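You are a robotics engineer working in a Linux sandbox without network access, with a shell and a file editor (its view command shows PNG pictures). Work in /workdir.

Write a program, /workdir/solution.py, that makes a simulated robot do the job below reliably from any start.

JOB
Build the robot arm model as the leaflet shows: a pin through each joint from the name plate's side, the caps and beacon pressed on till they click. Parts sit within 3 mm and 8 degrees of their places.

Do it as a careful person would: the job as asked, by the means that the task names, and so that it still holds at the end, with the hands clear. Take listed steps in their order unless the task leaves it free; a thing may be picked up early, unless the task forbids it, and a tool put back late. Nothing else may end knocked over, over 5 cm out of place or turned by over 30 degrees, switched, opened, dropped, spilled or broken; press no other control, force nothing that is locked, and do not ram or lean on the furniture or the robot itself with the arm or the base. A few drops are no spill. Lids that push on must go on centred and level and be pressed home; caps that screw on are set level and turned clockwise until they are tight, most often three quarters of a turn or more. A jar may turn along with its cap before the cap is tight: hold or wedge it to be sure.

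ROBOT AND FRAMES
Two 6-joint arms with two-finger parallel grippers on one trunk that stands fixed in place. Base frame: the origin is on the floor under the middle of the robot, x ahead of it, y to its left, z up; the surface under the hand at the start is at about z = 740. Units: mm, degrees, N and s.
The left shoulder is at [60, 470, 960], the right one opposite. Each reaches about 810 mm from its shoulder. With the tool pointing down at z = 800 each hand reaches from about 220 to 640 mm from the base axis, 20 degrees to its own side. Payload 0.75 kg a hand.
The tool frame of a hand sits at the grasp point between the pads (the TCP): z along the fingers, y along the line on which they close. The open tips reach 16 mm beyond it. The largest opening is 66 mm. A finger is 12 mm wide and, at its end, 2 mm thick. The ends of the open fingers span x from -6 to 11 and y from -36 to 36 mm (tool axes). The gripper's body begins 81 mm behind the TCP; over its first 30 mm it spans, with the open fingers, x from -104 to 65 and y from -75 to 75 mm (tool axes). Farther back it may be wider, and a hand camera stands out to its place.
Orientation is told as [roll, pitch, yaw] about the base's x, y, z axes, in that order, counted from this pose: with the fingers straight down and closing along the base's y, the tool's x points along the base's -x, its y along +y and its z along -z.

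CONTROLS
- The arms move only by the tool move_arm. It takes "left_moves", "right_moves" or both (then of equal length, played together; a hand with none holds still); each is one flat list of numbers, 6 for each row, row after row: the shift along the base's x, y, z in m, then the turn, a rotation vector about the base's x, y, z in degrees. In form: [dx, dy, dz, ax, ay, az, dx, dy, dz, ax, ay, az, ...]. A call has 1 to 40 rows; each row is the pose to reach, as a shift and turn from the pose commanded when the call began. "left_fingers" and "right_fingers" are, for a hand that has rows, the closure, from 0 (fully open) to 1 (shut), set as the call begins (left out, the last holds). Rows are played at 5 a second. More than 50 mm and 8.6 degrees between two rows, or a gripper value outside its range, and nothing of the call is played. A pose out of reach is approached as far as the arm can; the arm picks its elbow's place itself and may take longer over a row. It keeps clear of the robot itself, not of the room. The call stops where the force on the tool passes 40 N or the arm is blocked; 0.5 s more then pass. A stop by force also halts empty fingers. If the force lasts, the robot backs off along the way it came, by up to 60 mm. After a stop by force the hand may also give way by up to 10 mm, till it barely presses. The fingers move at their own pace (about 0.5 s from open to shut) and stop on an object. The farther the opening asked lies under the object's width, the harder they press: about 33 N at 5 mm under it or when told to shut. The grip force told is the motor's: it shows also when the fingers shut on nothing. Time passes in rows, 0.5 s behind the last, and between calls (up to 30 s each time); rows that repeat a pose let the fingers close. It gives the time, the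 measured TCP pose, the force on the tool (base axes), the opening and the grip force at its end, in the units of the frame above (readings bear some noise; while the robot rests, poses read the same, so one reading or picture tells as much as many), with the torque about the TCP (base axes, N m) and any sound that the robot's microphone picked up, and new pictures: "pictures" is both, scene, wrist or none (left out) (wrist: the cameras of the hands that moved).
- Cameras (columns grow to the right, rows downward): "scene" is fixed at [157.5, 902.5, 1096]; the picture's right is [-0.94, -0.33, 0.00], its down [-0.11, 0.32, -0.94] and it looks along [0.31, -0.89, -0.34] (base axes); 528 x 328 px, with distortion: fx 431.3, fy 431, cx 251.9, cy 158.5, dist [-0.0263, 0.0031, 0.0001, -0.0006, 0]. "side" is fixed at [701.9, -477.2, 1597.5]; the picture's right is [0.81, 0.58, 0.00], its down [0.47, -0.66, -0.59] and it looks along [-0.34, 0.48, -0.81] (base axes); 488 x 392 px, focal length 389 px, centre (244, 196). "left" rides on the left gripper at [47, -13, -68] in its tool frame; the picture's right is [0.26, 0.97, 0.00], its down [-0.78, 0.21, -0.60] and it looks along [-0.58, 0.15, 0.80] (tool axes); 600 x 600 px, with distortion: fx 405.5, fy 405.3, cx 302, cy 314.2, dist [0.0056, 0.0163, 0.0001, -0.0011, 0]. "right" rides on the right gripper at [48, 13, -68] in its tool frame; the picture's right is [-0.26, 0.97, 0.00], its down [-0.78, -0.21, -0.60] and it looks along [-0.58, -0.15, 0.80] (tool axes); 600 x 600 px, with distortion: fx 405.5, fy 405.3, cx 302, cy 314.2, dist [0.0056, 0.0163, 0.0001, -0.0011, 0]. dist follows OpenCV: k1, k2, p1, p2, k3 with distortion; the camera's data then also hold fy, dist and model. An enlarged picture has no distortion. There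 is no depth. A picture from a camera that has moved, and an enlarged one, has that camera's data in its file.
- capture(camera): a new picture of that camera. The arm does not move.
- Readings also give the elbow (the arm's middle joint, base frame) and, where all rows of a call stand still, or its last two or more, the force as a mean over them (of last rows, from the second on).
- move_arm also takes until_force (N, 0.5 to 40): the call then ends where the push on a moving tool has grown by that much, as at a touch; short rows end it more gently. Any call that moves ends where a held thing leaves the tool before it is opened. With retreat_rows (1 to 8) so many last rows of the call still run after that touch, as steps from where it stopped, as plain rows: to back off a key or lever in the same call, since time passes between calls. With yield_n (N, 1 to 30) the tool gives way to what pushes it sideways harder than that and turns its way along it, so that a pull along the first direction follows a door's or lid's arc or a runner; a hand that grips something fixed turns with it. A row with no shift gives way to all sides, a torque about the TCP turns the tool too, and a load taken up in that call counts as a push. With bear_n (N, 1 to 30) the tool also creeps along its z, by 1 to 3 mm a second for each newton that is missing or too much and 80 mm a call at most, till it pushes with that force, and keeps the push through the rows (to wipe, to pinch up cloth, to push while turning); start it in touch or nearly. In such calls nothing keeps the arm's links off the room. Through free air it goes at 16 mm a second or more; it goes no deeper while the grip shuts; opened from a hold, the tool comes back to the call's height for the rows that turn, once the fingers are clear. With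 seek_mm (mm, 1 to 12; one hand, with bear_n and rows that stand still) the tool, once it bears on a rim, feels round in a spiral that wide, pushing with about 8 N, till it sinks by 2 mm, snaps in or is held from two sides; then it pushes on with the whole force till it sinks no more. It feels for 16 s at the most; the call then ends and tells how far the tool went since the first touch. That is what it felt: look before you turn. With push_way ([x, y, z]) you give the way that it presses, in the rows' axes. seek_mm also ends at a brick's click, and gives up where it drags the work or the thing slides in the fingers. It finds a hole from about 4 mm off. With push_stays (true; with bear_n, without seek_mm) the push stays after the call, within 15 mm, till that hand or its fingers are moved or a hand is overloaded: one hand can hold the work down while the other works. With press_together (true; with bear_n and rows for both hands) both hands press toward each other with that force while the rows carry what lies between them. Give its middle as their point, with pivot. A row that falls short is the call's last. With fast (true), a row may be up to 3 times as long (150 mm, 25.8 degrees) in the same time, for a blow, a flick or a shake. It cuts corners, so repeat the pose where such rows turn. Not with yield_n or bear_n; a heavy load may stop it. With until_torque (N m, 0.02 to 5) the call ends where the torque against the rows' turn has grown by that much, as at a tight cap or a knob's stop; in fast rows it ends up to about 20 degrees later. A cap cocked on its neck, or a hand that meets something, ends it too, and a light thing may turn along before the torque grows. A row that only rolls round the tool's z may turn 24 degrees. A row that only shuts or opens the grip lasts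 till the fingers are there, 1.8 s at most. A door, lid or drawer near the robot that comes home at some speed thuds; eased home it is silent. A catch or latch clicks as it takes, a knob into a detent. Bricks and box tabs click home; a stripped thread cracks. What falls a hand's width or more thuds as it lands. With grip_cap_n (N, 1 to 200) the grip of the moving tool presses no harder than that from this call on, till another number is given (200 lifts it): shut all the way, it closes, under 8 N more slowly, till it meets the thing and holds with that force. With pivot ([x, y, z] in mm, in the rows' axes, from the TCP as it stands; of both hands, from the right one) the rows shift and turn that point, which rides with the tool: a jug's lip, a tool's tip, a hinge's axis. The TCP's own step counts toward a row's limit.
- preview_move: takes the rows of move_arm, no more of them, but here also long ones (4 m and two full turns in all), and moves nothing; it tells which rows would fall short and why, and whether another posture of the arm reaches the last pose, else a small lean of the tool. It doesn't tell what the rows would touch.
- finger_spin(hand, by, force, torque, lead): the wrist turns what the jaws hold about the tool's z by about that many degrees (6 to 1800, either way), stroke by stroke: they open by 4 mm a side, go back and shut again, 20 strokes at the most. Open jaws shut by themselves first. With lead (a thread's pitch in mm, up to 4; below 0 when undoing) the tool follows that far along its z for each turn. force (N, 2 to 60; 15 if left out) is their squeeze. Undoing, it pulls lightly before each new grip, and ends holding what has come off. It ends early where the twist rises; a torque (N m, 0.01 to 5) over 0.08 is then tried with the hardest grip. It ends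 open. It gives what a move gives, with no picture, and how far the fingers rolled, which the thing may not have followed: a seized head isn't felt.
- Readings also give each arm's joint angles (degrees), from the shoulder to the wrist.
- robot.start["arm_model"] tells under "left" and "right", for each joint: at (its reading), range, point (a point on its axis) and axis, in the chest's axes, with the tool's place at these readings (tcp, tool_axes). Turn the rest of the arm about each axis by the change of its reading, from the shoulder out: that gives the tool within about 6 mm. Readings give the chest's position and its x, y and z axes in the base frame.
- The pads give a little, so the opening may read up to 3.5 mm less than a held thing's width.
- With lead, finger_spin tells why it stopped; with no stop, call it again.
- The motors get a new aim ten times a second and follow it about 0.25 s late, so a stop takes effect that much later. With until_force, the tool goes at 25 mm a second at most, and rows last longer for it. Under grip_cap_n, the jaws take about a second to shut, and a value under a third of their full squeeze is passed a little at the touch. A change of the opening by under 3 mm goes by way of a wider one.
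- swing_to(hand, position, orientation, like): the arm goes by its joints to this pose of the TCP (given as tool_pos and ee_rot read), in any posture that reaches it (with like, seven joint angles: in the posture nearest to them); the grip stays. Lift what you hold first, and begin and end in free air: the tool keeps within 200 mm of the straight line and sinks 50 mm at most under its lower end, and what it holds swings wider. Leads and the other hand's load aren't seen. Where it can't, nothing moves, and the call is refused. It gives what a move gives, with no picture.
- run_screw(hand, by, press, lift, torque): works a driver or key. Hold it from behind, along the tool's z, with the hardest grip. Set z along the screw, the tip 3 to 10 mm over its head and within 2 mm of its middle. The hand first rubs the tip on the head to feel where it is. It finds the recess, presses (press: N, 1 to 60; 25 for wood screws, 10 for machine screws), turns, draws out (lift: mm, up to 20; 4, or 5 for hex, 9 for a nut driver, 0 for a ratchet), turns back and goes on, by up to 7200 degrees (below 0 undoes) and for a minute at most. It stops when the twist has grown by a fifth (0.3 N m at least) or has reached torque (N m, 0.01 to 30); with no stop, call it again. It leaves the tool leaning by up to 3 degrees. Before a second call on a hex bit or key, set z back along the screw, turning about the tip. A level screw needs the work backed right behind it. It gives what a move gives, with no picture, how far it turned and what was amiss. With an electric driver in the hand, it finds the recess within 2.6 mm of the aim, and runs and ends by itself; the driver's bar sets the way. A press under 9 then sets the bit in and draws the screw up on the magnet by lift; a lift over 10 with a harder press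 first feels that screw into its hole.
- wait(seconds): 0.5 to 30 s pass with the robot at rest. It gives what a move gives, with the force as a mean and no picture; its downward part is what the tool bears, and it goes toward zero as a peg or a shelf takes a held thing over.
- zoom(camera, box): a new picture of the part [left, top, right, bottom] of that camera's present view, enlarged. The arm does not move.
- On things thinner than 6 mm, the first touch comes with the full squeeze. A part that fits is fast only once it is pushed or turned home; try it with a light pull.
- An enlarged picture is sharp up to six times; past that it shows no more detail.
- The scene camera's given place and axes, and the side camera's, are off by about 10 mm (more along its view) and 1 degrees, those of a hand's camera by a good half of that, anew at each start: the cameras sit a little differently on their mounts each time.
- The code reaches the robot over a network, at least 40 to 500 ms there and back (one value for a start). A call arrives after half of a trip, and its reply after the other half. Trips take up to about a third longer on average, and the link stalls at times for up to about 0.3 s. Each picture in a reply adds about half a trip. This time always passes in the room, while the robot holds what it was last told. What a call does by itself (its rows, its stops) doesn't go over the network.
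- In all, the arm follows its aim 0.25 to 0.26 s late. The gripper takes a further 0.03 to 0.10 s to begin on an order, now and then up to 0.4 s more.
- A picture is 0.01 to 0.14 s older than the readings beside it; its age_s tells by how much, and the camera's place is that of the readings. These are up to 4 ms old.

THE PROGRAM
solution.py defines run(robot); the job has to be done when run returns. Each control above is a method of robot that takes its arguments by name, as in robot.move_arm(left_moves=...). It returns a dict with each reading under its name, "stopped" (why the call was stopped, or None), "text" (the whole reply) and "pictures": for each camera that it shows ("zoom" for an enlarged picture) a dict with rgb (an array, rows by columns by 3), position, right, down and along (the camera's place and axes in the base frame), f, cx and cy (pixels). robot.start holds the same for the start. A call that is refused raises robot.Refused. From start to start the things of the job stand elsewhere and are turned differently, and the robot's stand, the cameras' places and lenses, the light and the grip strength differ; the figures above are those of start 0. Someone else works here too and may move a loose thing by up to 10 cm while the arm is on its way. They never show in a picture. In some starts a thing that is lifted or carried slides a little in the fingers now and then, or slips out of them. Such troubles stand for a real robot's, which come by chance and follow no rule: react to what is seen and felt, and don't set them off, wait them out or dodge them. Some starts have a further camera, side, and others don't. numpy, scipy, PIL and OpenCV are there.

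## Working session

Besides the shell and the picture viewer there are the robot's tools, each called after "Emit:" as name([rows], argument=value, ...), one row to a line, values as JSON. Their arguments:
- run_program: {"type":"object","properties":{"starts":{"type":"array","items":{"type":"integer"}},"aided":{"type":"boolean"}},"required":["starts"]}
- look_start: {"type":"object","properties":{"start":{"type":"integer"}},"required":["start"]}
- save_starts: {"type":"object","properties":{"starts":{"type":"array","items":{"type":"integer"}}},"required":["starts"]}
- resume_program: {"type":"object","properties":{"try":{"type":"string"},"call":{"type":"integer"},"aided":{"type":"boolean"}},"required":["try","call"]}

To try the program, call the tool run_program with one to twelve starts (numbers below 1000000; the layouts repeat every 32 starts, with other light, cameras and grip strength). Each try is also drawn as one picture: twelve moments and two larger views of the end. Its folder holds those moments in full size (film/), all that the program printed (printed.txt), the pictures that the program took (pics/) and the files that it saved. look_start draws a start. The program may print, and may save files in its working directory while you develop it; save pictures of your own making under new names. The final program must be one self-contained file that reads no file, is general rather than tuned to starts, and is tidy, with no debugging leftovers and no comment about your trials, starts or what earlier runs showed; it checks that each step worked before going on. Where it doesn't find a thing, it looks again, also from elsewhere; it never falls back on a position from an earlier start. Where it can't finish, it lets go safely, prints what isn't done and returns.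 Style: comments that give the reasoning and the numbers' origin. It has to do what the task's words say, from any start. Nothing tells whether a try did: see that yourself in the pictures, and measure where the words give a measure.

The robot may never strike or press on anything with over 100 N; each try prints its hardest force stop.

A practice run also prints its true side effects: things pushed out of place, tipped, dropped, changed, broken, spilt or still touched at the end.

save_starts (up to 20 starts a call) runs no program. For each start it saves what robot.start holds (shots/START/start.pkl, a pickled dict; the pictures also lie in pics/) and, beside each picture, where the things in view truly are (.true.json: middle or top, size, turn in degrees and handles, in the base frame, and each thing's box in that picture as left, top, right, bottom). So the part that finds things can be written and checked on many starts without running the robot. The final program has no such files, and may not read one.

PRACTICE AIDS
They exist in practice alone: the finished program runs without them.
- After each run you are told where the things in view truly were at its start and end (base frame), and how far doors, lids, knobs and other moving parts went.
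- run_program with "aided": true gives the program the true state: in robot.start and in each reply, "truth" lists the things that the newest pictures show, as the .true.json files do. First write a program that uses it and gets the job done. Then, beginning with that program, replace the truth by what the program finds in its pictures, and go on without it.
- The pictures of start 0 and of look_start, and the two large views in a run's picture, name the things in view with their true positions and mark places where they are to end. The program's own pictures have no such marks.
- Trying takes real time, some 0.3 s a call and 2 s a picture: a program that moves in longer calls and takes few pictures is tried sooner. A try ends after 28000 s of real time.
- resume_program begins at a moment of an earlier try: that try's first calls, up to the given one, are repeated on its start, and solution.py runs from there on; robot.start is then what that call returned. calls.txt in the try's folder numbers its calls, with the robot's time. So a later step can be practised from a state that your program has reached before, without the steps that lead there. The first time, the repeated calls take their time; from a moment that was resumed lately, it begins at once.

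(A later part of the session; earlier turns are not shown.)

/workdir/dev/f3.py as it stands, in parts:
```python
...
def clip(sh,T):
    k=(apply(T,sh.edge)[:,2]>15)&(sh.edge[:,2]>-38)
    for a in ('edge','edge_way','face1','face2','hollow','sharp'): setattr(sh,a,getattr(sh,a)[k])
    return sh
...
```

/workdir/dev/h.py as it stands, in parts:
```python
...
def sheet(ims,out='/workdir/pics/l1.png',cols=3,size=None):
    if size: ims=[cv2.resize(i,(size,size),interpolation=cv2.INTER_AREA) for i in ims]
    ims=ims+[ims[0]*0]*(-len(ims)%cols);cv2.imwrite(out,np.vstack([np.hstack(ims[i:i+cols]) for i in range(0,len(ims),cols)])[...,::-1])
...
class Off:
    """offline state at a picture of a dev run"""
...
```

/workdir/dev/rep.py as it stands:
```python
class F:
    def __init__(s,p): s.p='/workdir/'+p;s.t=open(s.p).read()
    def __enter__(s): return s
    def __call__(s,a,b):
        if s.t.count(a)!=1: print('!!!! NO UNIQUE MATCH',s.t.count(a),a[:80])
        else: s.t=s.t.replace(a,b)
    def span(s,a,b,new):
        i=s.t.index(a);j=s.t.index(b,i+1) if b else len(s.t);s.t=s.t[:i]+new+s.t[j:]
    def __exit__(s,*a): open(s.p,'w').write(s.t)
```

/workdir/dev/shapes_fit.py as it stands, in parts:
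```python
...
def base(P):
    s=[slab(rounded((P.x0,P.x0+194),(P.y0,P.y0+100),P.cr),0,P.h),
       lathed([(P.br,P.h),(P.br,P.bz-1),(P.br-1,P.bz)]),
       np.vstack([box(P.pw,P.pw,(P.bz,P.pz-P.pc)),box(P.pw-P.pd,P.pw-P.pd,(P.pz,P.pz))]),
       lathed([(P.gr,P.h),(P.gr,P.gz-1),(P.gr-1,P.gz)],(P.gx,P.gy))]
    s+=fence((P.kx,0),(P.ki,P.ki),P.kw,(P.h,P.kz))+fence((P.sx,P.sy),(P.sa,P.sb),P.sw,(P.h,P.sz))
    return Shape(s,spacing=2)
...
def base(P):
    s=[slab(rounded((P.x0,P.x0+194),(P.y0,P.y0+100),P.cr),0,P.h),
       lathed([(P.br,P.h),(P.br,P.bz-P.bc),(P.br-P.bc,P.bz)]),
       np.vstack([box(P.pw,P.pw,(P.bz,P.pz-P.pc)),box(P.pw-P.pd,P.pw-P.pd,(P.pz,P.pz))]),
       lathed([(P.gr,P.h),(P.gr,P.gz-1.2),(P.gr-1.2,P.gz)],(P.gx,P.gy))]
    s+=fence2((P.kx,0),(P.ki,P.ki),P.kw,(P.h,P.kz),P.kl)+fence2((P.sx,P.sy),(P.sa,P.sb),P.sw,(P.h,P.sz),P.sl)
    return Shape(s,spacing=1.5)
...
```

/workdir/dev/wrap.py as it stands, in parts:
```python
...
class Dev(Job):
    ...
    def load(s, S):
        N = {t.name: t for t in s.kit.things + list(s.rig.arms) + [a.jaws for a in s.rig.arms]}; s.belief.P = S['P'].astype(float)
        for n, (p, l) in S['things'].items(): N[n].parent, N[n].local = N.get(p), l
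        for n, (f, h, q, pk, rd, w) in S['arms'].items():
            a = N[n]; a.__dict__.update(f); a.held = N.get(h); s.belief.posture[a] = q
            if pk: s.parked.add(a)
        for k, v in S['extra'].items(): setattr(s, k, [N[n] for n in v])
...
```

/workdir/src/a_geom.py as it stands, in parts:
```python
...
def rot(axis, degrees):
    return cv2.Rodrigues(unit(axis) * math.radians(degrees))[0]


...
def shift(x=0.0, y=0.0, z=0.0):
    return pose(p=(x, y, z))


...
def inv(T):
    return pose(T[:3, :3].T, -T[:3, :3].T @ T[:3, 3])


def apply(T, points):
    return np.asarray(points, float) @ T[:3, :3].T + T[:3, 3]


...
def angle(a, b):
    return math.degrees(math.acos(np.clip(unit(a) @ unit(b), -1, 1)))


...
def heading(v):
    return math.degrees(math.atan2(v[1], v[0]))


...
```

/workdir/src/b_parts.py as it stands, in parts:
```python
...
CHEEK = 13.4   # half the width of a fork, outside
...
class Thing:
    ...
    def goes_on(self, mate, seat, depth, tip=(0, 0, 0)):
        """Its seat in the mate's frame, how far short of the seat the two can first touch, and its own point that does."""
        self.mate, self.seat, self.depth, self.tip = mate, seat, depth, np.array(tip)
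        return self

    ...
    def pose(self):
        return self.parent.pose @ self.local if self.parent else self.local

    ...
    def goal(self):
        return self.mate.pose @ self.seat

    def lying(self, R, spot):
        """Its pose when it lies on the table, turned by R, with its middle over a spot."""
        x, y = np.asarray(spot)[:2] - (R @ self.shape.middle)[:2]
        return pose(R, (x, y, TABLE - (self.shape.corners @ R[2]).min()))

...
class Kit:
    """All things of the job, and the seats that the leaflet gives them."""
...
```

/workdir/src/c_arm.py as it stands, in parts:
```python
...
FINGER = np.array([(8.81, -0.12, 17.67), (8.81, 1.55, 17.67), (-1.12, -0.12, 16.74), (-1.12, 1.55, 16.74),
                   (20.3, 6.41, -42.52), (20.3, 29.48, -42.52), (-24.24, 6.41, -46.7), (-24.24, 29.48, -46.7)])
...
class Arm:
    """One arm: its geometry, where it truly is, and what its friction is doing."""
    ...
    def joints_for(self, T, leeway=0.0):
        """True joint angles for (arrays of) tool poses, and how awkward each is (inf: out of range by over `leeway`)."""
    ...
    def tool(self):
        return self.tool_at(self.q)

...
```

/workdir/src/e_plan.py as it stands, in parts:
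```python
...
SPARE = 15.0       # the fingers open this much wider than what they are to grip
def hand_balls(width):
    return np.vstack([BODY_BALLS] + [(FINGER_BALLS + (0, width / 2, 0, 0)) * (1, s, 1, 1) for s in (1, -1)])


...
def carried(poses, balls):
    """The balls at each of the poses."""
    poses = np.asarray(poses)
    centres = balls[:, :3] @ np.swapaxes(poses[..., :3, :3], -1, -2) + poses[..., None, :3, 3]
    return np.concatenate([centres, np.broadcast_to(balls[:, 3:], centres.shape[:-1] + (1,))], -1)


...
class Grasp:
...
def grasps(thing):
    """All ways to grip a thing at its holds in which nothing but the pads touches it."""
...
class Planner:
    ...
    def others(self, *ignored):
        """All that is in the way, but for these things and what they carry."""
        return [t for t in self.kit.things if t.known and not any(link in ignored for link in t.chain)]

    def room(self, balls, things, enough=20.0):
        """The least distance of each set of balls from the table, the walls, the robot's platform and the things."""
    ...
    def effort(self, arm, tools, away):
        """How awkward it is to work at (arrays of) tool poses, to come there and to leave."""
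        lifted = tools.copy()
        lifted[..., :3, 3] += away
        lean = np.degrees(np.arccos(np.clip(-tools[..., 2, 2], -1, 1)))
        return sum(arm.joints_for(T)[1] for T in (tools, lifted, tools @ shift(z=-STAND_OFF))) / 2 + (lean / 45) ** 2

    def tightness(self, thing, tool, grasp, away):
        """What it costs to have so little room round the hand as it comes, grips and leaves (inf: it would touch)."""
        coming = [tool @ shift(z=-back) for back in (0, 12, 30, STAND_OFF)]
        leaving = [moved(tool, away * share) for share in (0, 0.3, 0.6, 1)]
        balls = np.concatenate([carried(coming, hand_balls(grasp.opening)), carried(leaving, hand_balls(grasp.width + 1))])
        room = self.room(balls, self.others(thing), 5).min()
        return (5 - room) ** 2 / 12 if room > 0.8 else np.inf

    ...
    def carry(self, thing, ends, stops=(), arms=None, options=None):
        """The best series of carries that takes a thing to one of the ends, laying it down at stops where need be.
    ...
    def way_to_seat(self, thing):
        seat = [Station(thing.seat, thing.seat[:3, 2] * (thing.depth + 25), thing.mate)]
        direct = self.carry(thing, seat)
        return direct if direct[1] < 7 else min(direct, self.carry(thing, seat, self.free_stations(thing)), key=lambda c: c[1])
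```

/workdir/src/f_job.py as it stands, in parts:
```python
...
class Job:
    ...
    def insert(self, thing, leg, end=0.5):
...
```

View /workdir/pics/l1.png

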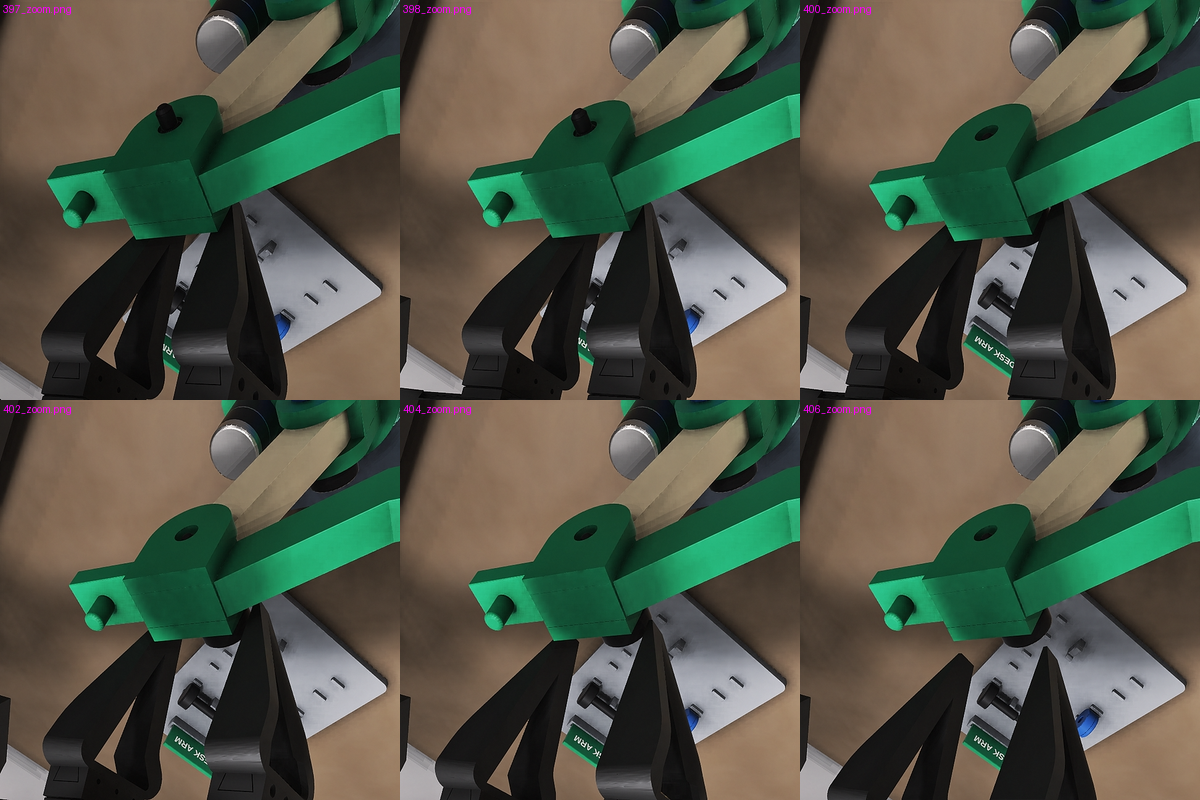

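```bash
cd /workdir && cat dev/p2.py; echo ------; cat dev/p3.py | head -50; python - <<'E'
import pickle
L=pickle.load(open('/workdir/dev/layouts.pkl','rb'));print(type(L),len(L));x=L[0] if isinstance(L,list) else list(L.values())[0];print(type(x), list(x)[:30])
E
ls shots | wc -l; ls shots/0 shots/0/pics
```

```text
from h import *
L=pickle.load(open('/workdir/dev/layouts.pkl','rb'))
kit=Kit();arms=[Arm('left'),Arm('right')];pl=Planner(kit,arms)
order=[kit.ring,kit.cube,kit.shoulder,kit.motor,kit.upper_arm,kit.pins[0],kit.caps[0],kit.forearm,kit.pins[1],kit.caps[1],kit.weight,kit.head,kit.pins[2],kit.caps[2],*kit.fingers,kit.beacon,kit.name_plate]
def setup(r,T):
    for t in kit.things: t.parent=None;t.local=L[r].get(t.name)
    kit.base.local=T
def desc(legs): return ' + '.join(f"{l.arm.name[0]} w{l.grasp.width:.0f} lean {angle(l.first[:3,2],-Z):.0f}>{angle(l.last[:3,2],-Z):.0f}" for l in legs)
if __name__=='__main__':
  setup(RUNS[int(sys.argv[1])],pose(rot(Z,float(sys.argv[4])),(float(sys.argv[2]),float(sys.argv[3]),740)))
  for t in order:
    if t.known:
        t0=time.time();n=len(grasps(t));t1=time.time();legs,c=pl.way_to_seat(t);print(t.name,n,f'{t1-t0:.1f} {time.time()-t1:.1f}s cost {c:.1f}',desc(legs))
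    t.parent,t.local=t.mate,t.seat
------
from p2 import *
setup(RUNS[int(sys.argv[1])],pose(rot(Z,float(sys.argv[4])),(float(sys.argv[2]),float(sys.argv[3]),740)))
print('pin tray',kit.pin_tray.pose[:2,3],heading(kit.pin_tray.pose[:,0]),'finger tray',kit.finger_tray.pose[:2,3],heading(kit.finger_tray.pose[:,0]))
for t in order:
    if t in (kit.caps[0],kit.name_plate):
        G=grasps(t);own=t.twins[:,None]@np.array([g.tool for g in G]);print(t.name,len(G),t.pose[:3,3],t.pose[:3,2],t.goal[:3,3],t.goal[:3,2])
        for a in arms:
            e1=pl.effort(a,t.pose@own,50*Z);e2=pl.effort(a,t.goal@own,t.goal[:3,2]*30)
            ok=np.isfinite(e1.min(0))&np.isfinite(e2.min(0))
            print(a.name,np.isfinite(e1).sum(),np.isfinite(e2).sum(),ok.sum())
            for g in np.flatnonzero(ok)[::5]:
                k1,k2=e1[:,g].argmin(),e2[:,g].argmin()
                print('  ',G[g].tool[:3,2],round(e1[k1,g],1),round(e2[k2,g],1),pl.tightness(t,t.pose@own[k1,g],G[g],50*Z),pl.tightness(t,t.goal@own[k2,g],G[g],t.goal[:3,2]*30))
    t.parent,t.local=t.mate,t.seat
<class 'dict'> 7
<class 'dict'> ['base', 'finger tray', 'pin tray', 'leaflet', 'ring', 'cube', 'shoulder', 'motor', 'upper arm', 'forearm', 'counterweight', 'gripper head', 'beacon', 'name plate', 'inner finger', 'outer finger', 'shoulder pin', 'elbow pin', 'wrist pin', 'shoulder cap', 'elbow cap', 'wrist cap']
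32
shots/0:
pics
start.pkl

shots/0/pics:
000_left.json
000_left.png
000_left.true.json
000_right.json
000_right.png
000_right.true.json
000_scene.json
000_scene.png
000_scene.true.json
000_side.json
000_side.png
000_side.true.json
```

```bash
cd /workdir && python - <<'E'
import json,glob,sys,pickle
sys.path.insert(0,'dev')
from h import *
def truth(s):
    T={}
    for f in glob.glob(f'shots/{s}/pics/*.true.json'):
        d=json.load(open(f)); d=d if isinstance(d,list) else d.get('things',d)
        for t in d: T[t['name'],tuple(t.get('centre') or t.get('middle') or t.get('top'))]=t
    return T
T=truth(1)
for k,t in T.items(): print(k,{a:b for a,b in t.items() if a not in('name','centre','box')})
L=pickle.load(open('dev/layouts.pkl','rb'));print(list(L))
for n,P in L[list(L)[0]].items(): print(n,P[:3,3].round(),round(heading(P[:,0])),end='; ')
print([len(truth(s)) for s in range(32)])
E
```

```text
('model base', (331.0, -27.0, 760.0)) {'size': [194.0, 100.0, 40.0], 'yaw': 57.0, 'tilt': 0, 'foot_top_z': [740.0, 780.0]}
('pale green base ring', (267.0, 161.0, 745.0)) {'size': [58.0, 58.0, 10.0], 'yaw': 71.0, 'tilt': 0, 'foot_top_z': [740.0, 750.0]}
('green shoulder', (493.0, -9.0, 769.0)) {'size': [82.0, 54.0, 57.0], 'yaw': 179.0, 'tilt': 0, 'foot_top_z': [740.0, 797.0]}
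('model motor', (539.0, -343.0, 754.0)) {'size': [24.0, 24.0, 29.0], 'yaw': 82.0, 'tilt': 0, 'foot_top_z': [740.0, 769.0]}
('cream upper arm', (421.0, 286.0, 753.0)) {'size': [42.0, 14.0, 128.0], 'yaw': -109.0, 'tilt': 90, 'foot_top_z': [746.0, 760.0]}
('green forearm', (614.0, 206.0, 761.0)) {'size': [149.0, 27.0, 55.0], 'yaw': -86.0, 'tilt': 10, 'foot_top_z': [721.0, 800.0]}
('steel counterweight', (621.0, 57.0, 747.0)) {'size': [20.0, 20.0, 14.0], 'yaw': 124.0, 'tilt': 0, 'foot_top_z': [740.0, 754.0]}
('cream gripper head', (426.0, 438.0, 753.0)) {'size': [80.0, 27.0, 40.0], 'yaw': 127.0, 'tilt': 18, 'foot_top_z': [721.0, 784.0]}
('orange finger', (465.0, 144.0, 774.0)) {'size': [12.0, 24.0, 57.0], 'yaw': -91.0, 'tilt': 0, 'foot_top_z': [746.0, 803.0]}
('orange finger', (518.0, 143.0, 774.0)) {'size': [12.0, 24.0, 57.0], 'yaw': -91.0, 'tilt': 0, 'foot_top_z': [746.0, 803.0]}
('black joint pin', (384.0, -211.0, 757.0)) {'size': [22.0, 22.0, 43.0], 'yaw': -88.0, 'tilt': 90, 'foot_top_z': [746.0, 768.0]}
('black joint pin', (386.0, -259.0, 757.0)) {'size': [22.0, 22.0, 43.0], 'yaw': -88.0, 'tilt': 90, 'foot_top_z': [746.0, 768.0]}
('black joint pin', (388.0, -307.0, 757.0)) {'size': [22.0, 22.0, 43.0], 'yaw': -88.0, 'tilt': 90, 'foot_top_z': [746.0, 768.0]}
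('yellow cube', (544.0, -118.0, 751.0)) {'size': [22.0, 22.0, 22.0], 'yaw': 131.0, 'tilt': 0, 'foot_top_z': [740.0, 762.0]}
('green name plate', (415.0, -360.0, 761.0)) {'size': [60.0, 5.0, 30.0], 'yaw': 2.0, 'tilt': 0, 'foot_top_z': [746.0, 776.0]}
('blue pin cap', (441.0, -208.0, 757.0)) {'size': [22.0, 22.0, 11.0], 'yaw': -88.0, 'tilt': 90, 'foot_top_z': [746.0, 768.0]}
['/workdir/runs/018_start1', '/workdir/runs/019_start12', '/workdir/runs/019_start17', '/workdir/runs/019_start27', '/workdir/runs/019_start28', '/workdir/runs/019_start3', '/workdir/runs/019_start5']
base [302. -53. 740.] 58; finger tray [489. 144. 740.] 0; pin tray [ 385. -260.  740.] 2; leaflet [681.  58. 740.] 4; ring [263. 161. 741.] 10; cube [ 542. -118.  740.] 41; shoulder [477.  -8. 740.] 179; motor [ 539. -344.  738.] 12; upper arm [417. 287. 753.] 71; forearm [609. 231. 758.] -86; counterweight [620.  58. 739.] 9; gripper head [436. 421. 758.] 128; beacon [ 515. -413.  738.] 25; name plate [ 414. -360.  746.] 2; inner finger [462. 144. 793.] 90; outer finger [515. 144. 793.] 89; shoulder pin [ 370. -212.  757.] 11; elbow pin [ 372. -260.  757.] 1; wrist pin [ 374. -308.  757.] -8; shoulder cap [ 434. -209.  757.] -16; elbow cap [ 436. -257.  757.] -1; wrist cap [ 438. -305.  757.] 1; [16, 16, 16, 16, 16, 16, 16, 16, 16, 16, 16, 16, 16, 16, 16, 16, 16, 16, 16, 16, 16, 16, 16, 16, 16, 16, 16, 16, 16, 16, 16, 16]
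```

```bash
cd /workdir && cat > dev/lay.py <<'E'
from h import *
def truth(s):
    T={}
    for f in glob.glob(f'/workdir/shots/{s}/pics/*.true.json'):
        d=json.load(open(f)); d=d if isinstance(d,list) else d.get('things',d)
        for t in d: T[t['name'],tuple(t['centre'])]=t
    return list(T.values())
OLD=pickle.load(open('/workdir/dev/layouts.pkl','rb'))
def make(s):
    kit=Kit();T=truth(s);by=lambda n:[t for t in T if n in t['name']];out={}
    def lay(th,t,dy=0,rest=0): out[th.name]=th.lying(rot(Z,t['yaw']+dy)@th.rests[rest],t['centre'])
    for th,n in ((kit.base,'model base'),(kit.ring,'ring'),(kit.shoulder,'shoulder'),(kit.motor,'motor'),(kit.weight,'weight'),(kit.cube,'cube')): lay(th,by(n)[0])
    lay(kit.upper_arm,by('upper')[0])
    t=by('forearm')[0];lay(kit.forearm,t,0,int(t['tilt']>50))
    t=by('head')[0];lay(kit.head,t,0,0 if t['tilt']<50 else 1 if t['tilt']<130 else 3)
    P=np.array([t['centre'] for t in by('joint pin')]);yaw=heading(P[0]-P[2])-90
    out['pin tray']=pose(rot(Z,yaw),(*(P[1]-rot(Z,yaw)@(0,0,0))[:2],740))
    P=np.array([t['centre'] for t in by('orange')]);out['finger tray']=pose(rot(Z,heading(P[1]-P[0])),(*P.mean(0)[:2],740))
    old=[v for k,v in OLD.items() if k.endswith(f'start{s}')]
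    out['leaflet']=old[0]['leaflet'] if old else pose(p=(700,30,740))
    out['beacon']=old[0].get('beacon') if old else None
    for th,(tray,c) in kit.cradles.items(): out[th.name]=out[tray.name]@c
    return out
COL=dict(green=(0,130,60),mint=(150,230,190),yellow=(240,210,0),orange=(255,130,0),red=(220,0,0),blue=(0,60,220),cream=(200,190,140),slate=(90,110,150),grey=(190,190,190),steel=(120,120,120),paper=(230,230,250),black=(0,0,0))
def top(kit,label='',extra=(),k=0.33):
    im=np.full((int(640*k),int(1100*k),3),255,np.uint8);px=lambda P:np.c_[(550-P[:,1])*k,(820-P[:,0])*k].round().astype(np.int32)
    for t in kit.things:
        if t.known:
            for so in t.shape.solids: cv2.fillConvexPoly(im,cv2.convexHull(px(apply(t.pose,so))),COL[t.colours[0]])
    for T in [kit.base.pose,*extra]:
        cv2.polylines(im,[cv2.convexHull(px(apply(T,kit.base.shape.solids[0])))],True,(255,0,255) if T is not kit.base.pose else (0,0,0));cv2.circle(im,tuple(px(T[None,:3,3])[0]),3,(255,0,255),-1)
    cv2.putText(im,str(label),(2,12),0,0.45,(0,0,0));im[-1]=im[:,-1]=0
    return im
def setup(kit,s):
    for t in kit.things: t.parent=None;t.local=LAY[s].get(t.name)
    for th,(tray,c) in kit.cradles.items(): th.parent,th.local=tray,c
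if __name__=='__main__':
    LAY=[make(s) for s in range(32)];pickle.dump(LAY,open('/workdir/dev/lay.pkl','wb'));kit=Kit();ims=[]
    for s in range(32): setup(kit,s);ims.append(top(kit,s))
    sheet(ims,cols=5);print([(v['leaflet'][:2,3].round(),round(heading(v['leaflet'][:,0]))) for v in OLD.values()])
    for n in('pin tray','finger tray'): A=np.array([[*L[n][:2,3],heading(L[n][:,0])] for L in LAY]);print(n,A.min(0),A.max(0))
else: LAY=pickle.load(open('/workdir/dev/lay.pkl','rb'))
E
cd dev && python lay.py
```

```text
[(array([681.,  58.]), 4), (array([681., -30.]), -12), (array([709., -30.]), 0), (array([717., -38.]), 0), (array([709., -94.]), 2), (array([709., -26.]), 0), (array([705., -30.]), 0)]
pin tray [ 329.   -365.    -34.51] [ 531.  -219.    33.2]
finger tray [399.    39.   -15.35] [590.5 197.5  21.8]
```

View /workdir/pics/l1.png

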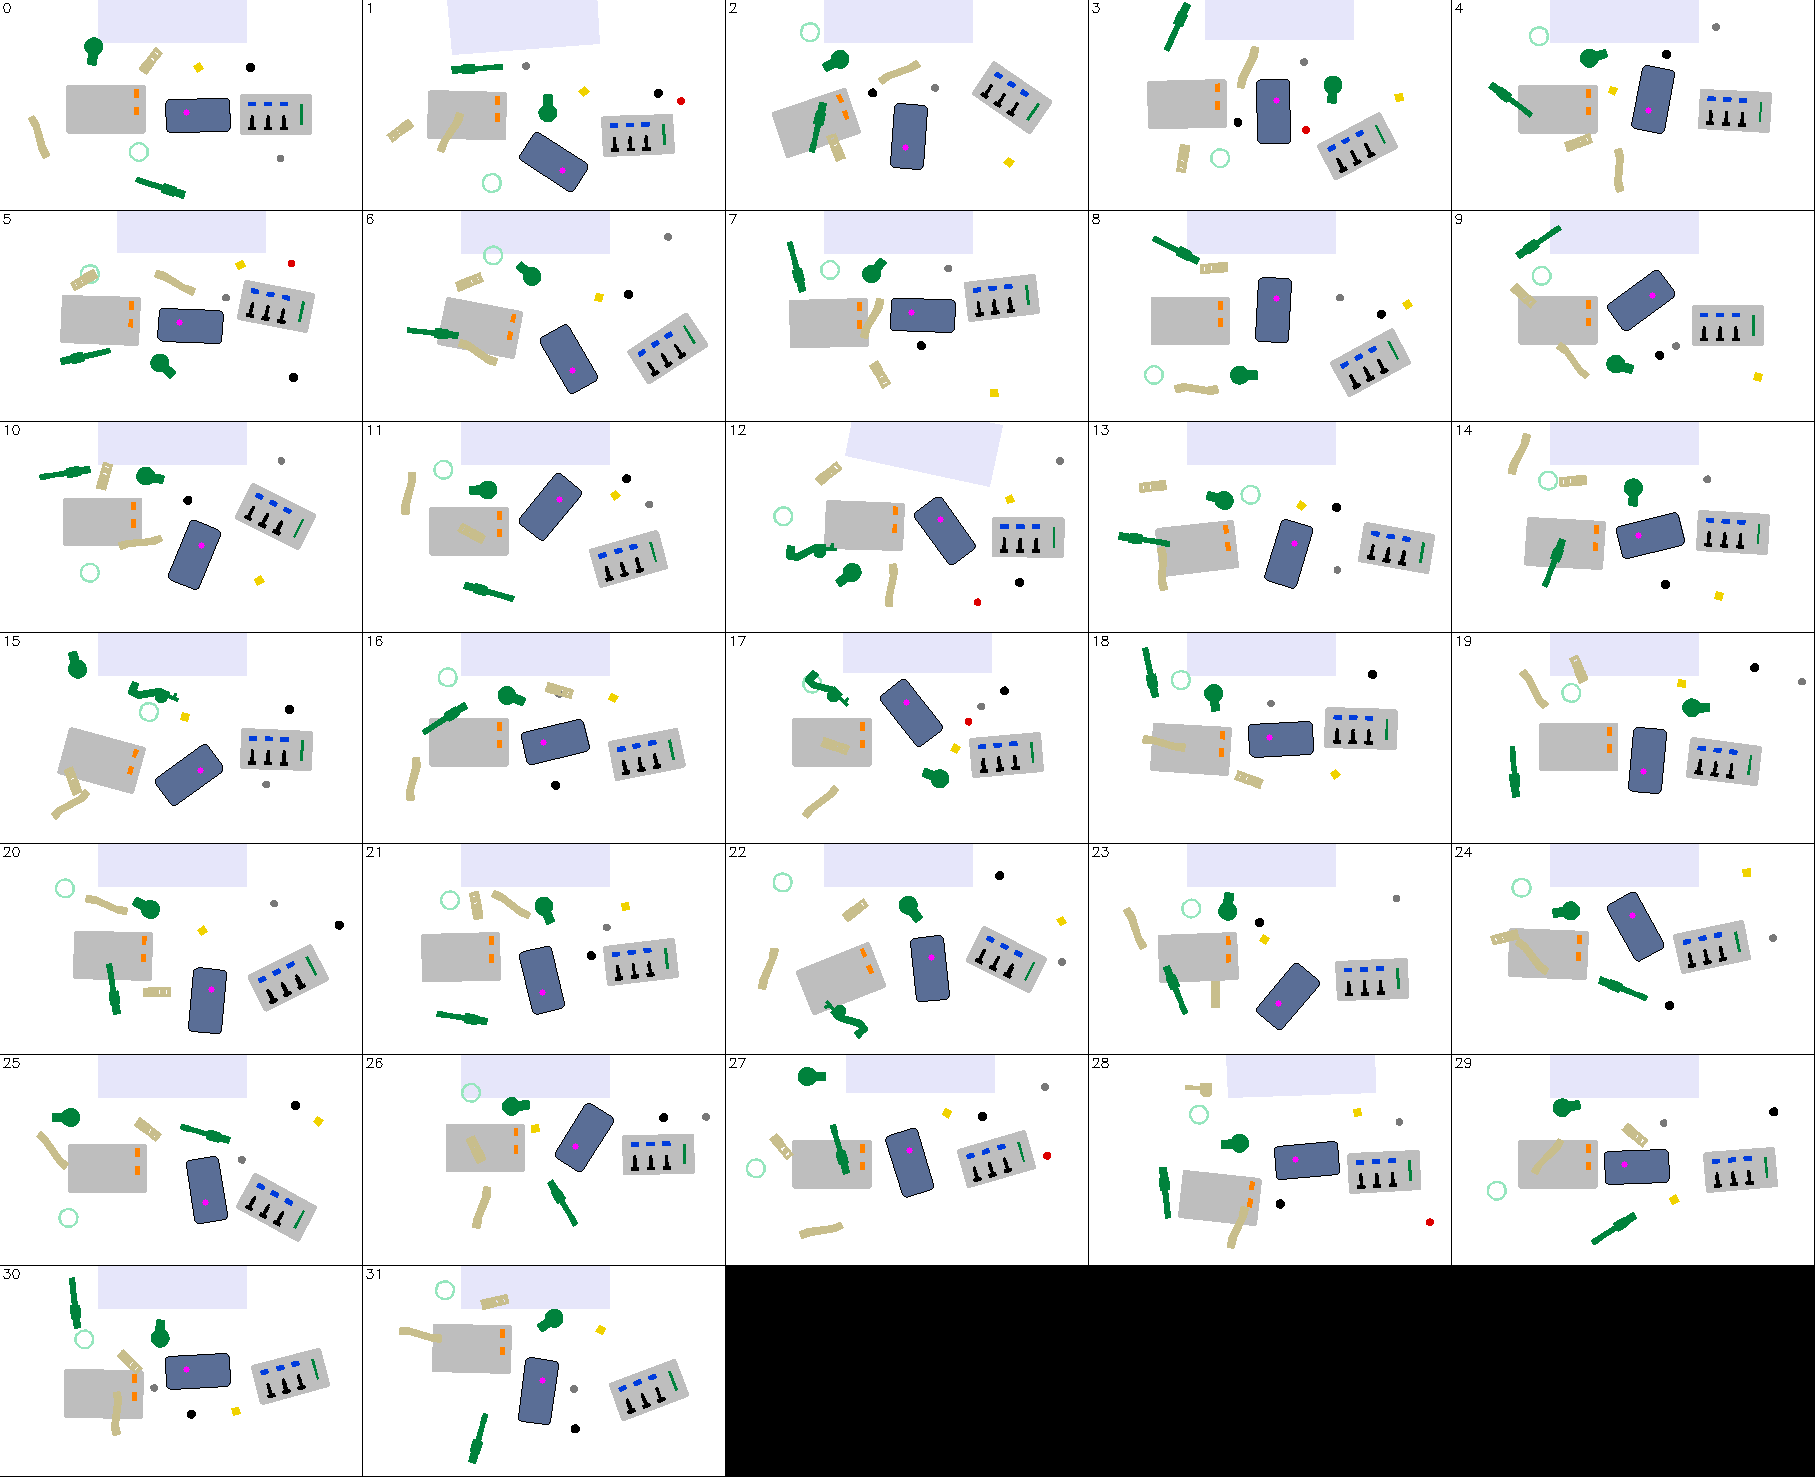

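```bash
cd /workdir/dev && cat > p4.py <<'E'
from h import *
o=Off('027');o.load(345,'ck');kit,pl,arms=o.kit,o.pl,o.arms
t=kit.caps[1]
for fix in (0,1):
  if fix: kit.pins[1].local=kit.pins[1].seat
  legs,c=pl.way_to_seat(t);print(c,[(l.arm.name,angle(l.first[:3,2],-Z),angle(l.last[:3,2],-Z),l.grasp.tool[:3,3]) for l in legs])
E
python p4.py
```

```text
inf []
2.837278 [('right', 19.777030430360504, 19.769358663693314, array([-11.36,   0.  ,  15.8 ]))]
```

```bash
cd /workdir && cat > /tmp/e.py <<'E'
import sys; sys.path.insert(0,'/workdir/dev')
from rep import *
with F('src/b_parts.py') as r:
    r('''("green",), sides[:1], (Z, 2),
                                [((0, 0, 23), Y, 5, 0)], 0)''','''("green",), sides[:1], (Z, 1),
                                [((x, 0, 23), Y, 5, abs(x) / 20) for x in (-21, 0, 21)] + [((0, 0, 21), X, 60, 3)], 0)''')
    r('''(self.pin_tray, shift(24.5, -102, 6))''','''(self.pin_tray, pose(rot(Z, 180), (24.5, -102, 6)))''')
    r('''self.pins[-1].goes_on(outer, pose(rot(X, 90), (0, -CHEEK, z)), 35, (0, 0, -35))''','''self.pins[-1].goes_on(outer, pose(rot(X, 90), (0, -CHEEK, z)), 35, (0, 0, -35))''')
    r('''self.caps[-1].goes_on(self.pins[-1], pose(flipped, (0, 0, -28)), 7)''','''self.caps[-1].goes_on(outer, pose(rot(X, -90), (0, 28 - CHEEK, z - 0.3)), 7)   # a pin lies low in its hole''')
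with F('src/e_plan.py') as r:
    r('''class Station:''','''def pokes(top):
    """Poses in which the fingertips, a little apart, touch the end of a round thing."""
    found = []
    for lean in range(-45, 46, 15):
        R = rot(Y, 180 + lean)
        tips = FINGER[:4:2] @ R.T
        found.append(Grasp(pose(R, (-tips[:, 0].mean(), 0, top - tips[:, 2].min())), 8 - SPARE, abs(lean) / 45))
    return found


class Station:''')
E
python /tmp/e.py; cd dev; cat > p5.py <<'E'
from lay import *
from multiprocessing import Pool
kit=Kit();arms=[Arm('left'),Arm('right')];pl=Planner(kit,arms)
order=[kit.ring,kit.cube,kit.shoulder,kit.motor,kit.upper_arm,kit.pins[0],kit.caps[0],kit.forearm,kit.pins[1],kit.caps[1],kit.weight,kit.head,kit.pins[2],kit.caps[2],*kit.fingers,kit.beacon,kit.name_plate]
def poke(pin):
    a=arms[0];G=pokes(8);T=(pin.pose@pin.twins[:,None]@np.array([g.tool for g in G])).reshape(-1,4,4)
    c=(a.joints_for(T)[1]+a.joints_for(T@shift(z=-60))[1])/2
    for k in np.argsort(c):
        if np.isinf(c[k]): return np.inf
        if pl.room(carried(T[k],hand_balls(8)),pl.others(pin))>3: return c[k]
def ev(a):
    s,x,y,yaw=a;setup(kit,s);kit.base.local=kit.base.lying(rot(Z,yaw),(x,y));out={}
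    for t in order:
        if t not in kit.cradles: t.local=None
    trays=[kit.pin_tray,kit.finger_tray]
    for t in order:
        if t in kit.caps+kit.pins+kit.fingers[1:]+[kit.name_plate]:
            out[t.name]=pl.carry(t,[Station(t.seat,t.seat[:3,2]*(t.depth+25),t.mate)])[1]
        t.parent,t.local=t.mate,t.seat
        if t in kit.pins: out['poke'+t.name]=poke(t)
    f=lambda v:'X' if np.isinf(v) else str(min(9,int(v)))
    return '|'.join(''.join(f(v) for k,v in out.items() if g(k)) for g in (lambda k:k.endswith('pin') and 'poke' not in k,lambda k:'cap' in k,lambda k:'poke' in k,lambda k:'finger' in k or 'name' in k))
if __name__=='__main__':
  s=int(sys.argv[1]);pos=eval(sys.argv[2]);print('pins|caps|pokes|finger,plate',pos)
  with Pool(2) as p:
    for yaw in eval(sys.argv[3]): print(f'{yaw:4}','   '.join(p.map(ev,[(s,x,y,yaw) for x,y in pos])),flush=True)
E
time OMP_NUM_THREADS=1 python p5.py 10 "[(320,-80),(320,0),(320,60),(390,-80),(390,0),(460,-40)]" "range(0,360,20)"
```

```text
pins|caps|pokes|finger,plate [(320, -80), (320, 0), (320, 60), (390, -80), (390, 0), (460, -40)]
   0 222|X32|XXX|X5   222|X4X|XXX|25   222|XXX|XXX|15   222|X33|XXX|X5   222|X4X|XXX|35   222|X4X|XXX|X5
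  20 222|X32|XXX|X5   222|X3X|XXX|25   222|X3X|XXX|15   222|X32|XXX|X5   222|X3X|XXX|35   222|X3X|XXX|X5
  40 222|X32|XXX|X5   222|X32|XXX|15   222|X3X|XXX|15   222|X32|XXX|X5   222|X34|XXX|X5   222|X34|XXX|XX
  60 222|X32|XXX|25   222|X32|XXX|15   223|X34|XXX|1X   222|X32|XXX|36   223|X32|XXX|1X   224|X32|XXX|XX
  80 222|X32|XXX|15   223|X32|XX2|1X   224|X32|X10|1X   223|X32|XXX|2X   326|X32|XXX|1X   32X|X32|XXX|2X
 100 222|532|XX0|2X   42X|X32|000|1X   63X|X32|000|1X   4XX|532|XX1|1X   X5X|X32|XX0|1X   XXX|X32|XXX|1X
 120 45X|X32|000|2X   XXX|X32|000|1X   XXX|X32|000|1X   XXX|432|X00|2X   XXX|632|000|2X   XXX|432|XX0|2X
 140 XXX|X32|000|1X   XXX|X32|000|1X   XXX|X32|000|1X   XXX|432|000|1X   XXX|432|000|2X   XXX|432|000|2X
 160 XXX|532|000|1X   XXX|532|000|1X   XXX|532|000|1X   XXX|432|000|2X   XXX|432|000|1X   XXX|432|000|2X
 180 354|432|000|3X   XXX|432|000|1X   XXX|432|000|1X   554|432|000|4X   XXX|432|000|1X   XXX|532|000|3X
 200 222|632|000|X5   X54|532|000|2X   XXX|732|000|1X   222|632|000|XX   X73|532|000|5X   X63|632|000|XX
 220 222|932|000|XX   222|732|000|2X   X43|632|000|1X   222|932|000|X5   232|832|000|XX   222|932|000|XX
 240 222|532|000|XX   322|732|000|2X   X22|732|000|1X   222|432|000|X5   222|532|000|35   222|432|000|X5
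 260 222|432|X00|4X   222|432|X00|2X   X22|442|X00|1X   222|432|000|X7   222|442|000|37   222|4X2|000|X5
 280 222|432|X00|3X   222|432|X00|2X   222|4X3|X00|2X   222|433|000|X5   222|5X3|000|35   222|8XX|000|X5
 300 222|432|X00|XX   222|5X4|X00|XX   222|XXX|X00|2X   222|5X4|000|X7   222|XXX|000|X5   222|XXX|000|X6
 320 222|433|X0X|3X   222|XXX|X00|28   222|XXX|X00|26   222|XXX|X0X|XX   222|XXX|000|3X   222|XXX|20X|X8
 340 222|832|XXX|48   222|XXX|X3X|27   222|XXX|X00|16   222|X4X|XXX|X6   222|XXX|X2X|25   222|XXX|XXX|X5
real	8m9.334s
user	15m31.601s
sys	0m1.815s
```

```bash
cd /workdir && cat > /tmp/e.py <<'E'
import sys; sys.path.insert(0,'/workdir/dev')
from rep import *
with F('src/b_parts.py') as r:
    r('''(-13.5, 48 - 48 * k, 17)''','''(-13.5, 48 * k - 48, 17)''')
    r('''(51.3, 48 - 48 * k, 17)''','''(51.3, 48 * k - 48, 17)''')
with F('src/e_plan.py') as r:
    r('''range(-45, 46, 15)''','''range(-60, 61, 15)''')
E
python /tmp/e.py; cd dev; cat > p6.py <<'E'
from lay import *
kit=Kit();arms=[Arm('left'),Arm('right')];pl=Planner(kit,arms)
order=[kit.ring,kit.cube,kit.shoulder,kit.motor,kit.upper_arm,kit.pins[0],kit.caps[0],kit.forearm,kit.pins[1],kit.caps[1],kit.weight,kit.head,kit.pins[2],kit.caps[2],*kit.fingers,kit.beacon,kit.name_plate]
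LS=[10,2,6,28,12,20,1,18]
def prep():
    D={}
    for t in kit.things: t.local=None;t.parent=None
    B=kit.base.local=pose(p=(540,0,740))
    for t in order:
        G=grasps(t);own=t.twins[:,None]@np.array([g.tool for g in G]);away=t.goal[:3,2]*(t.depth+25)
        tight=np.array([[pl.tightness(t,t.goal@own[k,g],G[g],away) if (t.goal@own[k,g])[2,2]<0.2 else np.inf for g in range(len(G))] for k in range(len(own))])
        D[t.name]=dict(tools=inv(B)@t.goal@own,tight=tight+[g.cost/2 for g in G],away=away,own=own,pick={})
        t.parent,t.local=t.mate,t.seat
        if t in kit.pins:
            T=t.pose@t.twins[:,None]@np.array([g.tool for g in pokes(8)])
            D['poke '+t.name]=dict(tools=inv(B)@T,tight=np.where(pl.room(carried(T,hand_balls(8)),pl.others(t))>3,0,np.inf),away=0*Z)
    for s in LS:
        setup(kit,s)
        for t in order+[kit.base]:
            if t not in kit.cradles: t.local=None
        for t in order:
            if t in kit.cradles:
                G=grasps(t);T=t.pose@D[t.name]['own'];e=np.array([pl.effort(a,T,50*Z) for a in arms]);use=np.isfinite(D[t.name]['tight'].min(0))
                for k,g in np.argwhere(np.isfinite(e.min(0))): e[:,k,g]+=pl.tightness(t,T[k,g],G[g],50*Z) if use[g] and T[k,g,2,2]<-0.25 else np.inf
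                D[t.name]['pick'][s]=e.min(1);t.local=None
    pickle.dump(D,open('D.pkl','wb'))
if __name__=='__main__': prep()
E
time python p6.py
cat > p7.py <<'E'
from p6 import *
D=pickle.load(open('D.pkl','rb'));xs=np.arange(480,270,-30);ys=np.arange(100,-170,-30);yaws=range(0,360,20)
def cost(n,B):
    d=D[n];ok=np.isfinite(d['tight']);T=B[:,None]@d['tools'][ok];out=[]
    P=T[...,None,:3,3]+(T[...,None,:3,2]*np.array([-100,-200,-270])[:,None]);plat=np.where((np.maximum(P[...,0]-178,P[...,2]-842)<50).any(-1)|(P[...,0]<150).any(-1),np.inf,0)
    e=np.array([pl.effort(a,T,(B[:,:3,:3]@d['away'])[:,None]) for a in arms])+d['tight'][ok]+plat
    if 'poke' in n: return e[0].min(1)[None]-1
    if not d['pick']: return e[int(n in('cube','motor','counterweight','beacon'))].min(1)[None]
    return np.array([(e+d['pick'][s][:,None,np.nonzero(ok)[1]]).min((0,2)) for s in LS])
rows=[]
groups=[[n for n in D if 'pin' in n or 'cap' in n],['ring','cube','shoulder','motor','upper arm','forearm','counterweight','gripper head','beacon'],['inner finger','outer finger'],['name plate']]
for yaw in yaws:
    B=np.array([kit.base.lying(rot(Z,yaw),(x,y)) for x in xs for y in ys]);col=[]
    for g in groups:
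        c=np.max([np.broadcast_to(cost(n,B),(len(LS),len(B))) for n in g],0)
        v=np.clip(c,0,12).mean(0).reshape(len(xs),-1);im=cv2.applyColorMap((v*21).astype(np.uint8),cv2.COLORMAP_JET)[...,::-1].repeat(10,0).repeat(10,1).copy()
        for i,j in np.argwhere(np.isfinite(c).all(0).reshape(len(xs),-1)): im[10*i+4:10*i+6,10*j+4:10*j+6]=0
        col.append(np.pad(im,((14,2),(2,2),(0,0)),constant_values=255));cv2.putText(col[-1],str(yaw),(2,11),0,0.4,(0,0,0))
    rows.append(np.vstack(col))
cv2.imwrite('/workdir/pics/l1.png',np.hstack(rows)[...,::-1]);print(xs,ys)
E
time python p7.py
```

```text
[480 450 420 390 360 330 300] [ 100   70   40   10  -20  -50  -80 -110 -140]
real	1m37.519s
user	1m39.564s
sys	0m0.161s

real	0m13.692s
user	0m13.437s
sys	0m0.612s
```

View /workdir/pics/l1.png

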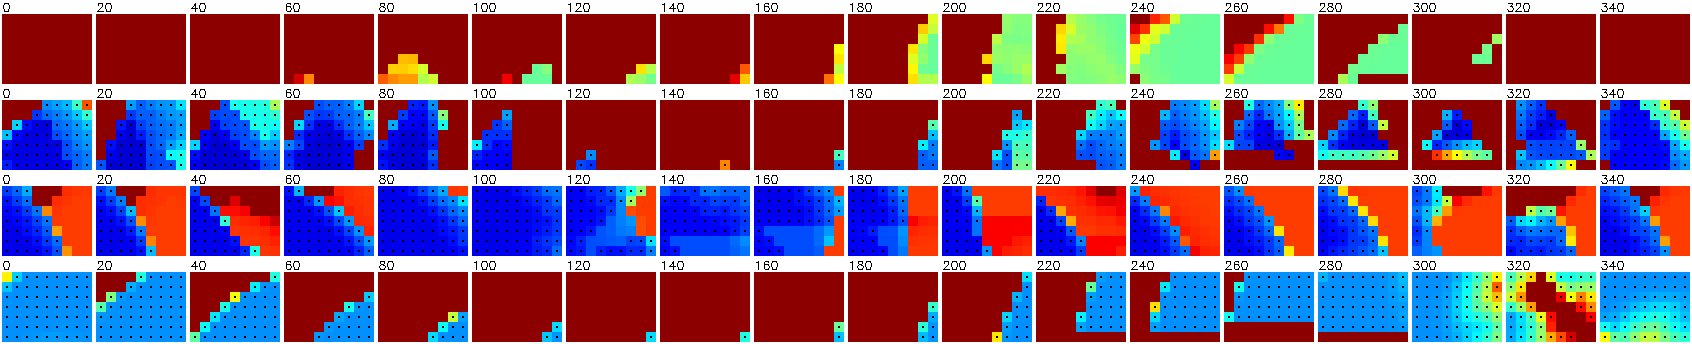

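```bash
cd /workdir/dev; cat > p8.py <<'E'
from p6 import *
D=pickle.load(open('D.pkl','rb'));B=kit.base.lying(rot(Z,260),(360,-10));R=arms[1]
G=grasps(kit.caps[0]);lean=np.array([90-angle(g.tool[:3,2],-Z) for g in G]).round();cam=np.array([g.tool[2,0]>0 for g in G])
for c in kit.caps:
    d=D[c.name];e=(pl.effort(R,B@d['tools'],B[:3,:3]@d['away'])+d['tight']).min(0)
    print(c.name,[[(int(l),round(float(e[(lean==l)&(cam==k)].min()),1)) for l in range(-10,51,10) if ((lean==l)&(cam==k)).any()] for k in(0,1)])
for s in range(32):
    setup(kit,s);o=[]
    for c in kit.caps:
        T=c.pose@D[c.name]['own'];e=np.where(T[...,2,2]<-0.7,pl.effort(R,T,50*Z),np.inf).min(0)
        o.append([int(lean[np.isfinite(e)&(cam==k)].max(initial=-99)) for k in(0,1)])
    if np.min(np.max(o,1))<30: print(s,kit.pin_tray.pose[:2,3],round(heading(kit.pin_tray.pose[:,0])),o)
E
python p8.py
```

```text
shoulder cap [[(-10, inf), (0, inf), (10, 2.6), (20, 2.1), (30, 2.9), (40, inf), (50, inf)], [(-10, inf), (0, 4.1), (10, 3.3), (20, 1.4), (30, 2.3), (40, inf), (50, inf)]]
elbow cap [[(-10, inf), (0, inf), (10, 2.2), (20, 2.4), (30, 2.9), (40, 5.0), (50, inf)], [(-10, inf), (0, inf), (10, 2.6), (20, 1.6), (30, 2.8), (40, 6.2), (50, inf)]]
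wrist cap [[(-10, inf), (0, inf), (10, 2.0), (20, 1.8), (30, 2.4), (40, 2.8), (50, 3.7)], [(-10, inf), (0, inf), (10, 2.5), (20, 1.2), (30, 1.5), (40, 2.0), (50, 5.1)]]
0 [ 450. -261.] 0 [[30, 20], [30, 20], [20, 20]]
4 [ 463. -280.] -3 [[30, 20], [20, 20], [20, 20]]
5 [ 513. -257.] -11 [[20, 20], [20, 20], [10, 20]]
7 [ 531. -263.] 7 [[0, 0], [0, 0], [0, 0]]
9 [ 450. -261.] 0 [[30, 20], [30, 20], [20, 20]]
10 [ 524. -251.] -27 [[30, 30], [30, 30], [20, 20]]
14 [ 464. -274.] -4 [[30, 20], [20, 20], [20, 20]]
18 [ 508. -248.] -2 [[20, 10], [10, 10], [10, 10]]
21 [ 437. -270.] 7 [[30, 20], [20, 20], [20, 20]]
24 [ 480. -219.] 12 [[10, 10], [10, 10], [10, 0]]
26 [ 495. -321.] 1 [[20, 10], [20, 10], [20, 10]]
27 [ 475. -252.] 16 [[10, 10], [10, 10], [10, 10]]
29 [ 447. -301.] 5 [[30, 20], [20, 20], [20, 20]]
30 [ 458. -312.] 15 [[20, 20], [20, 20], [20, 20]]
```

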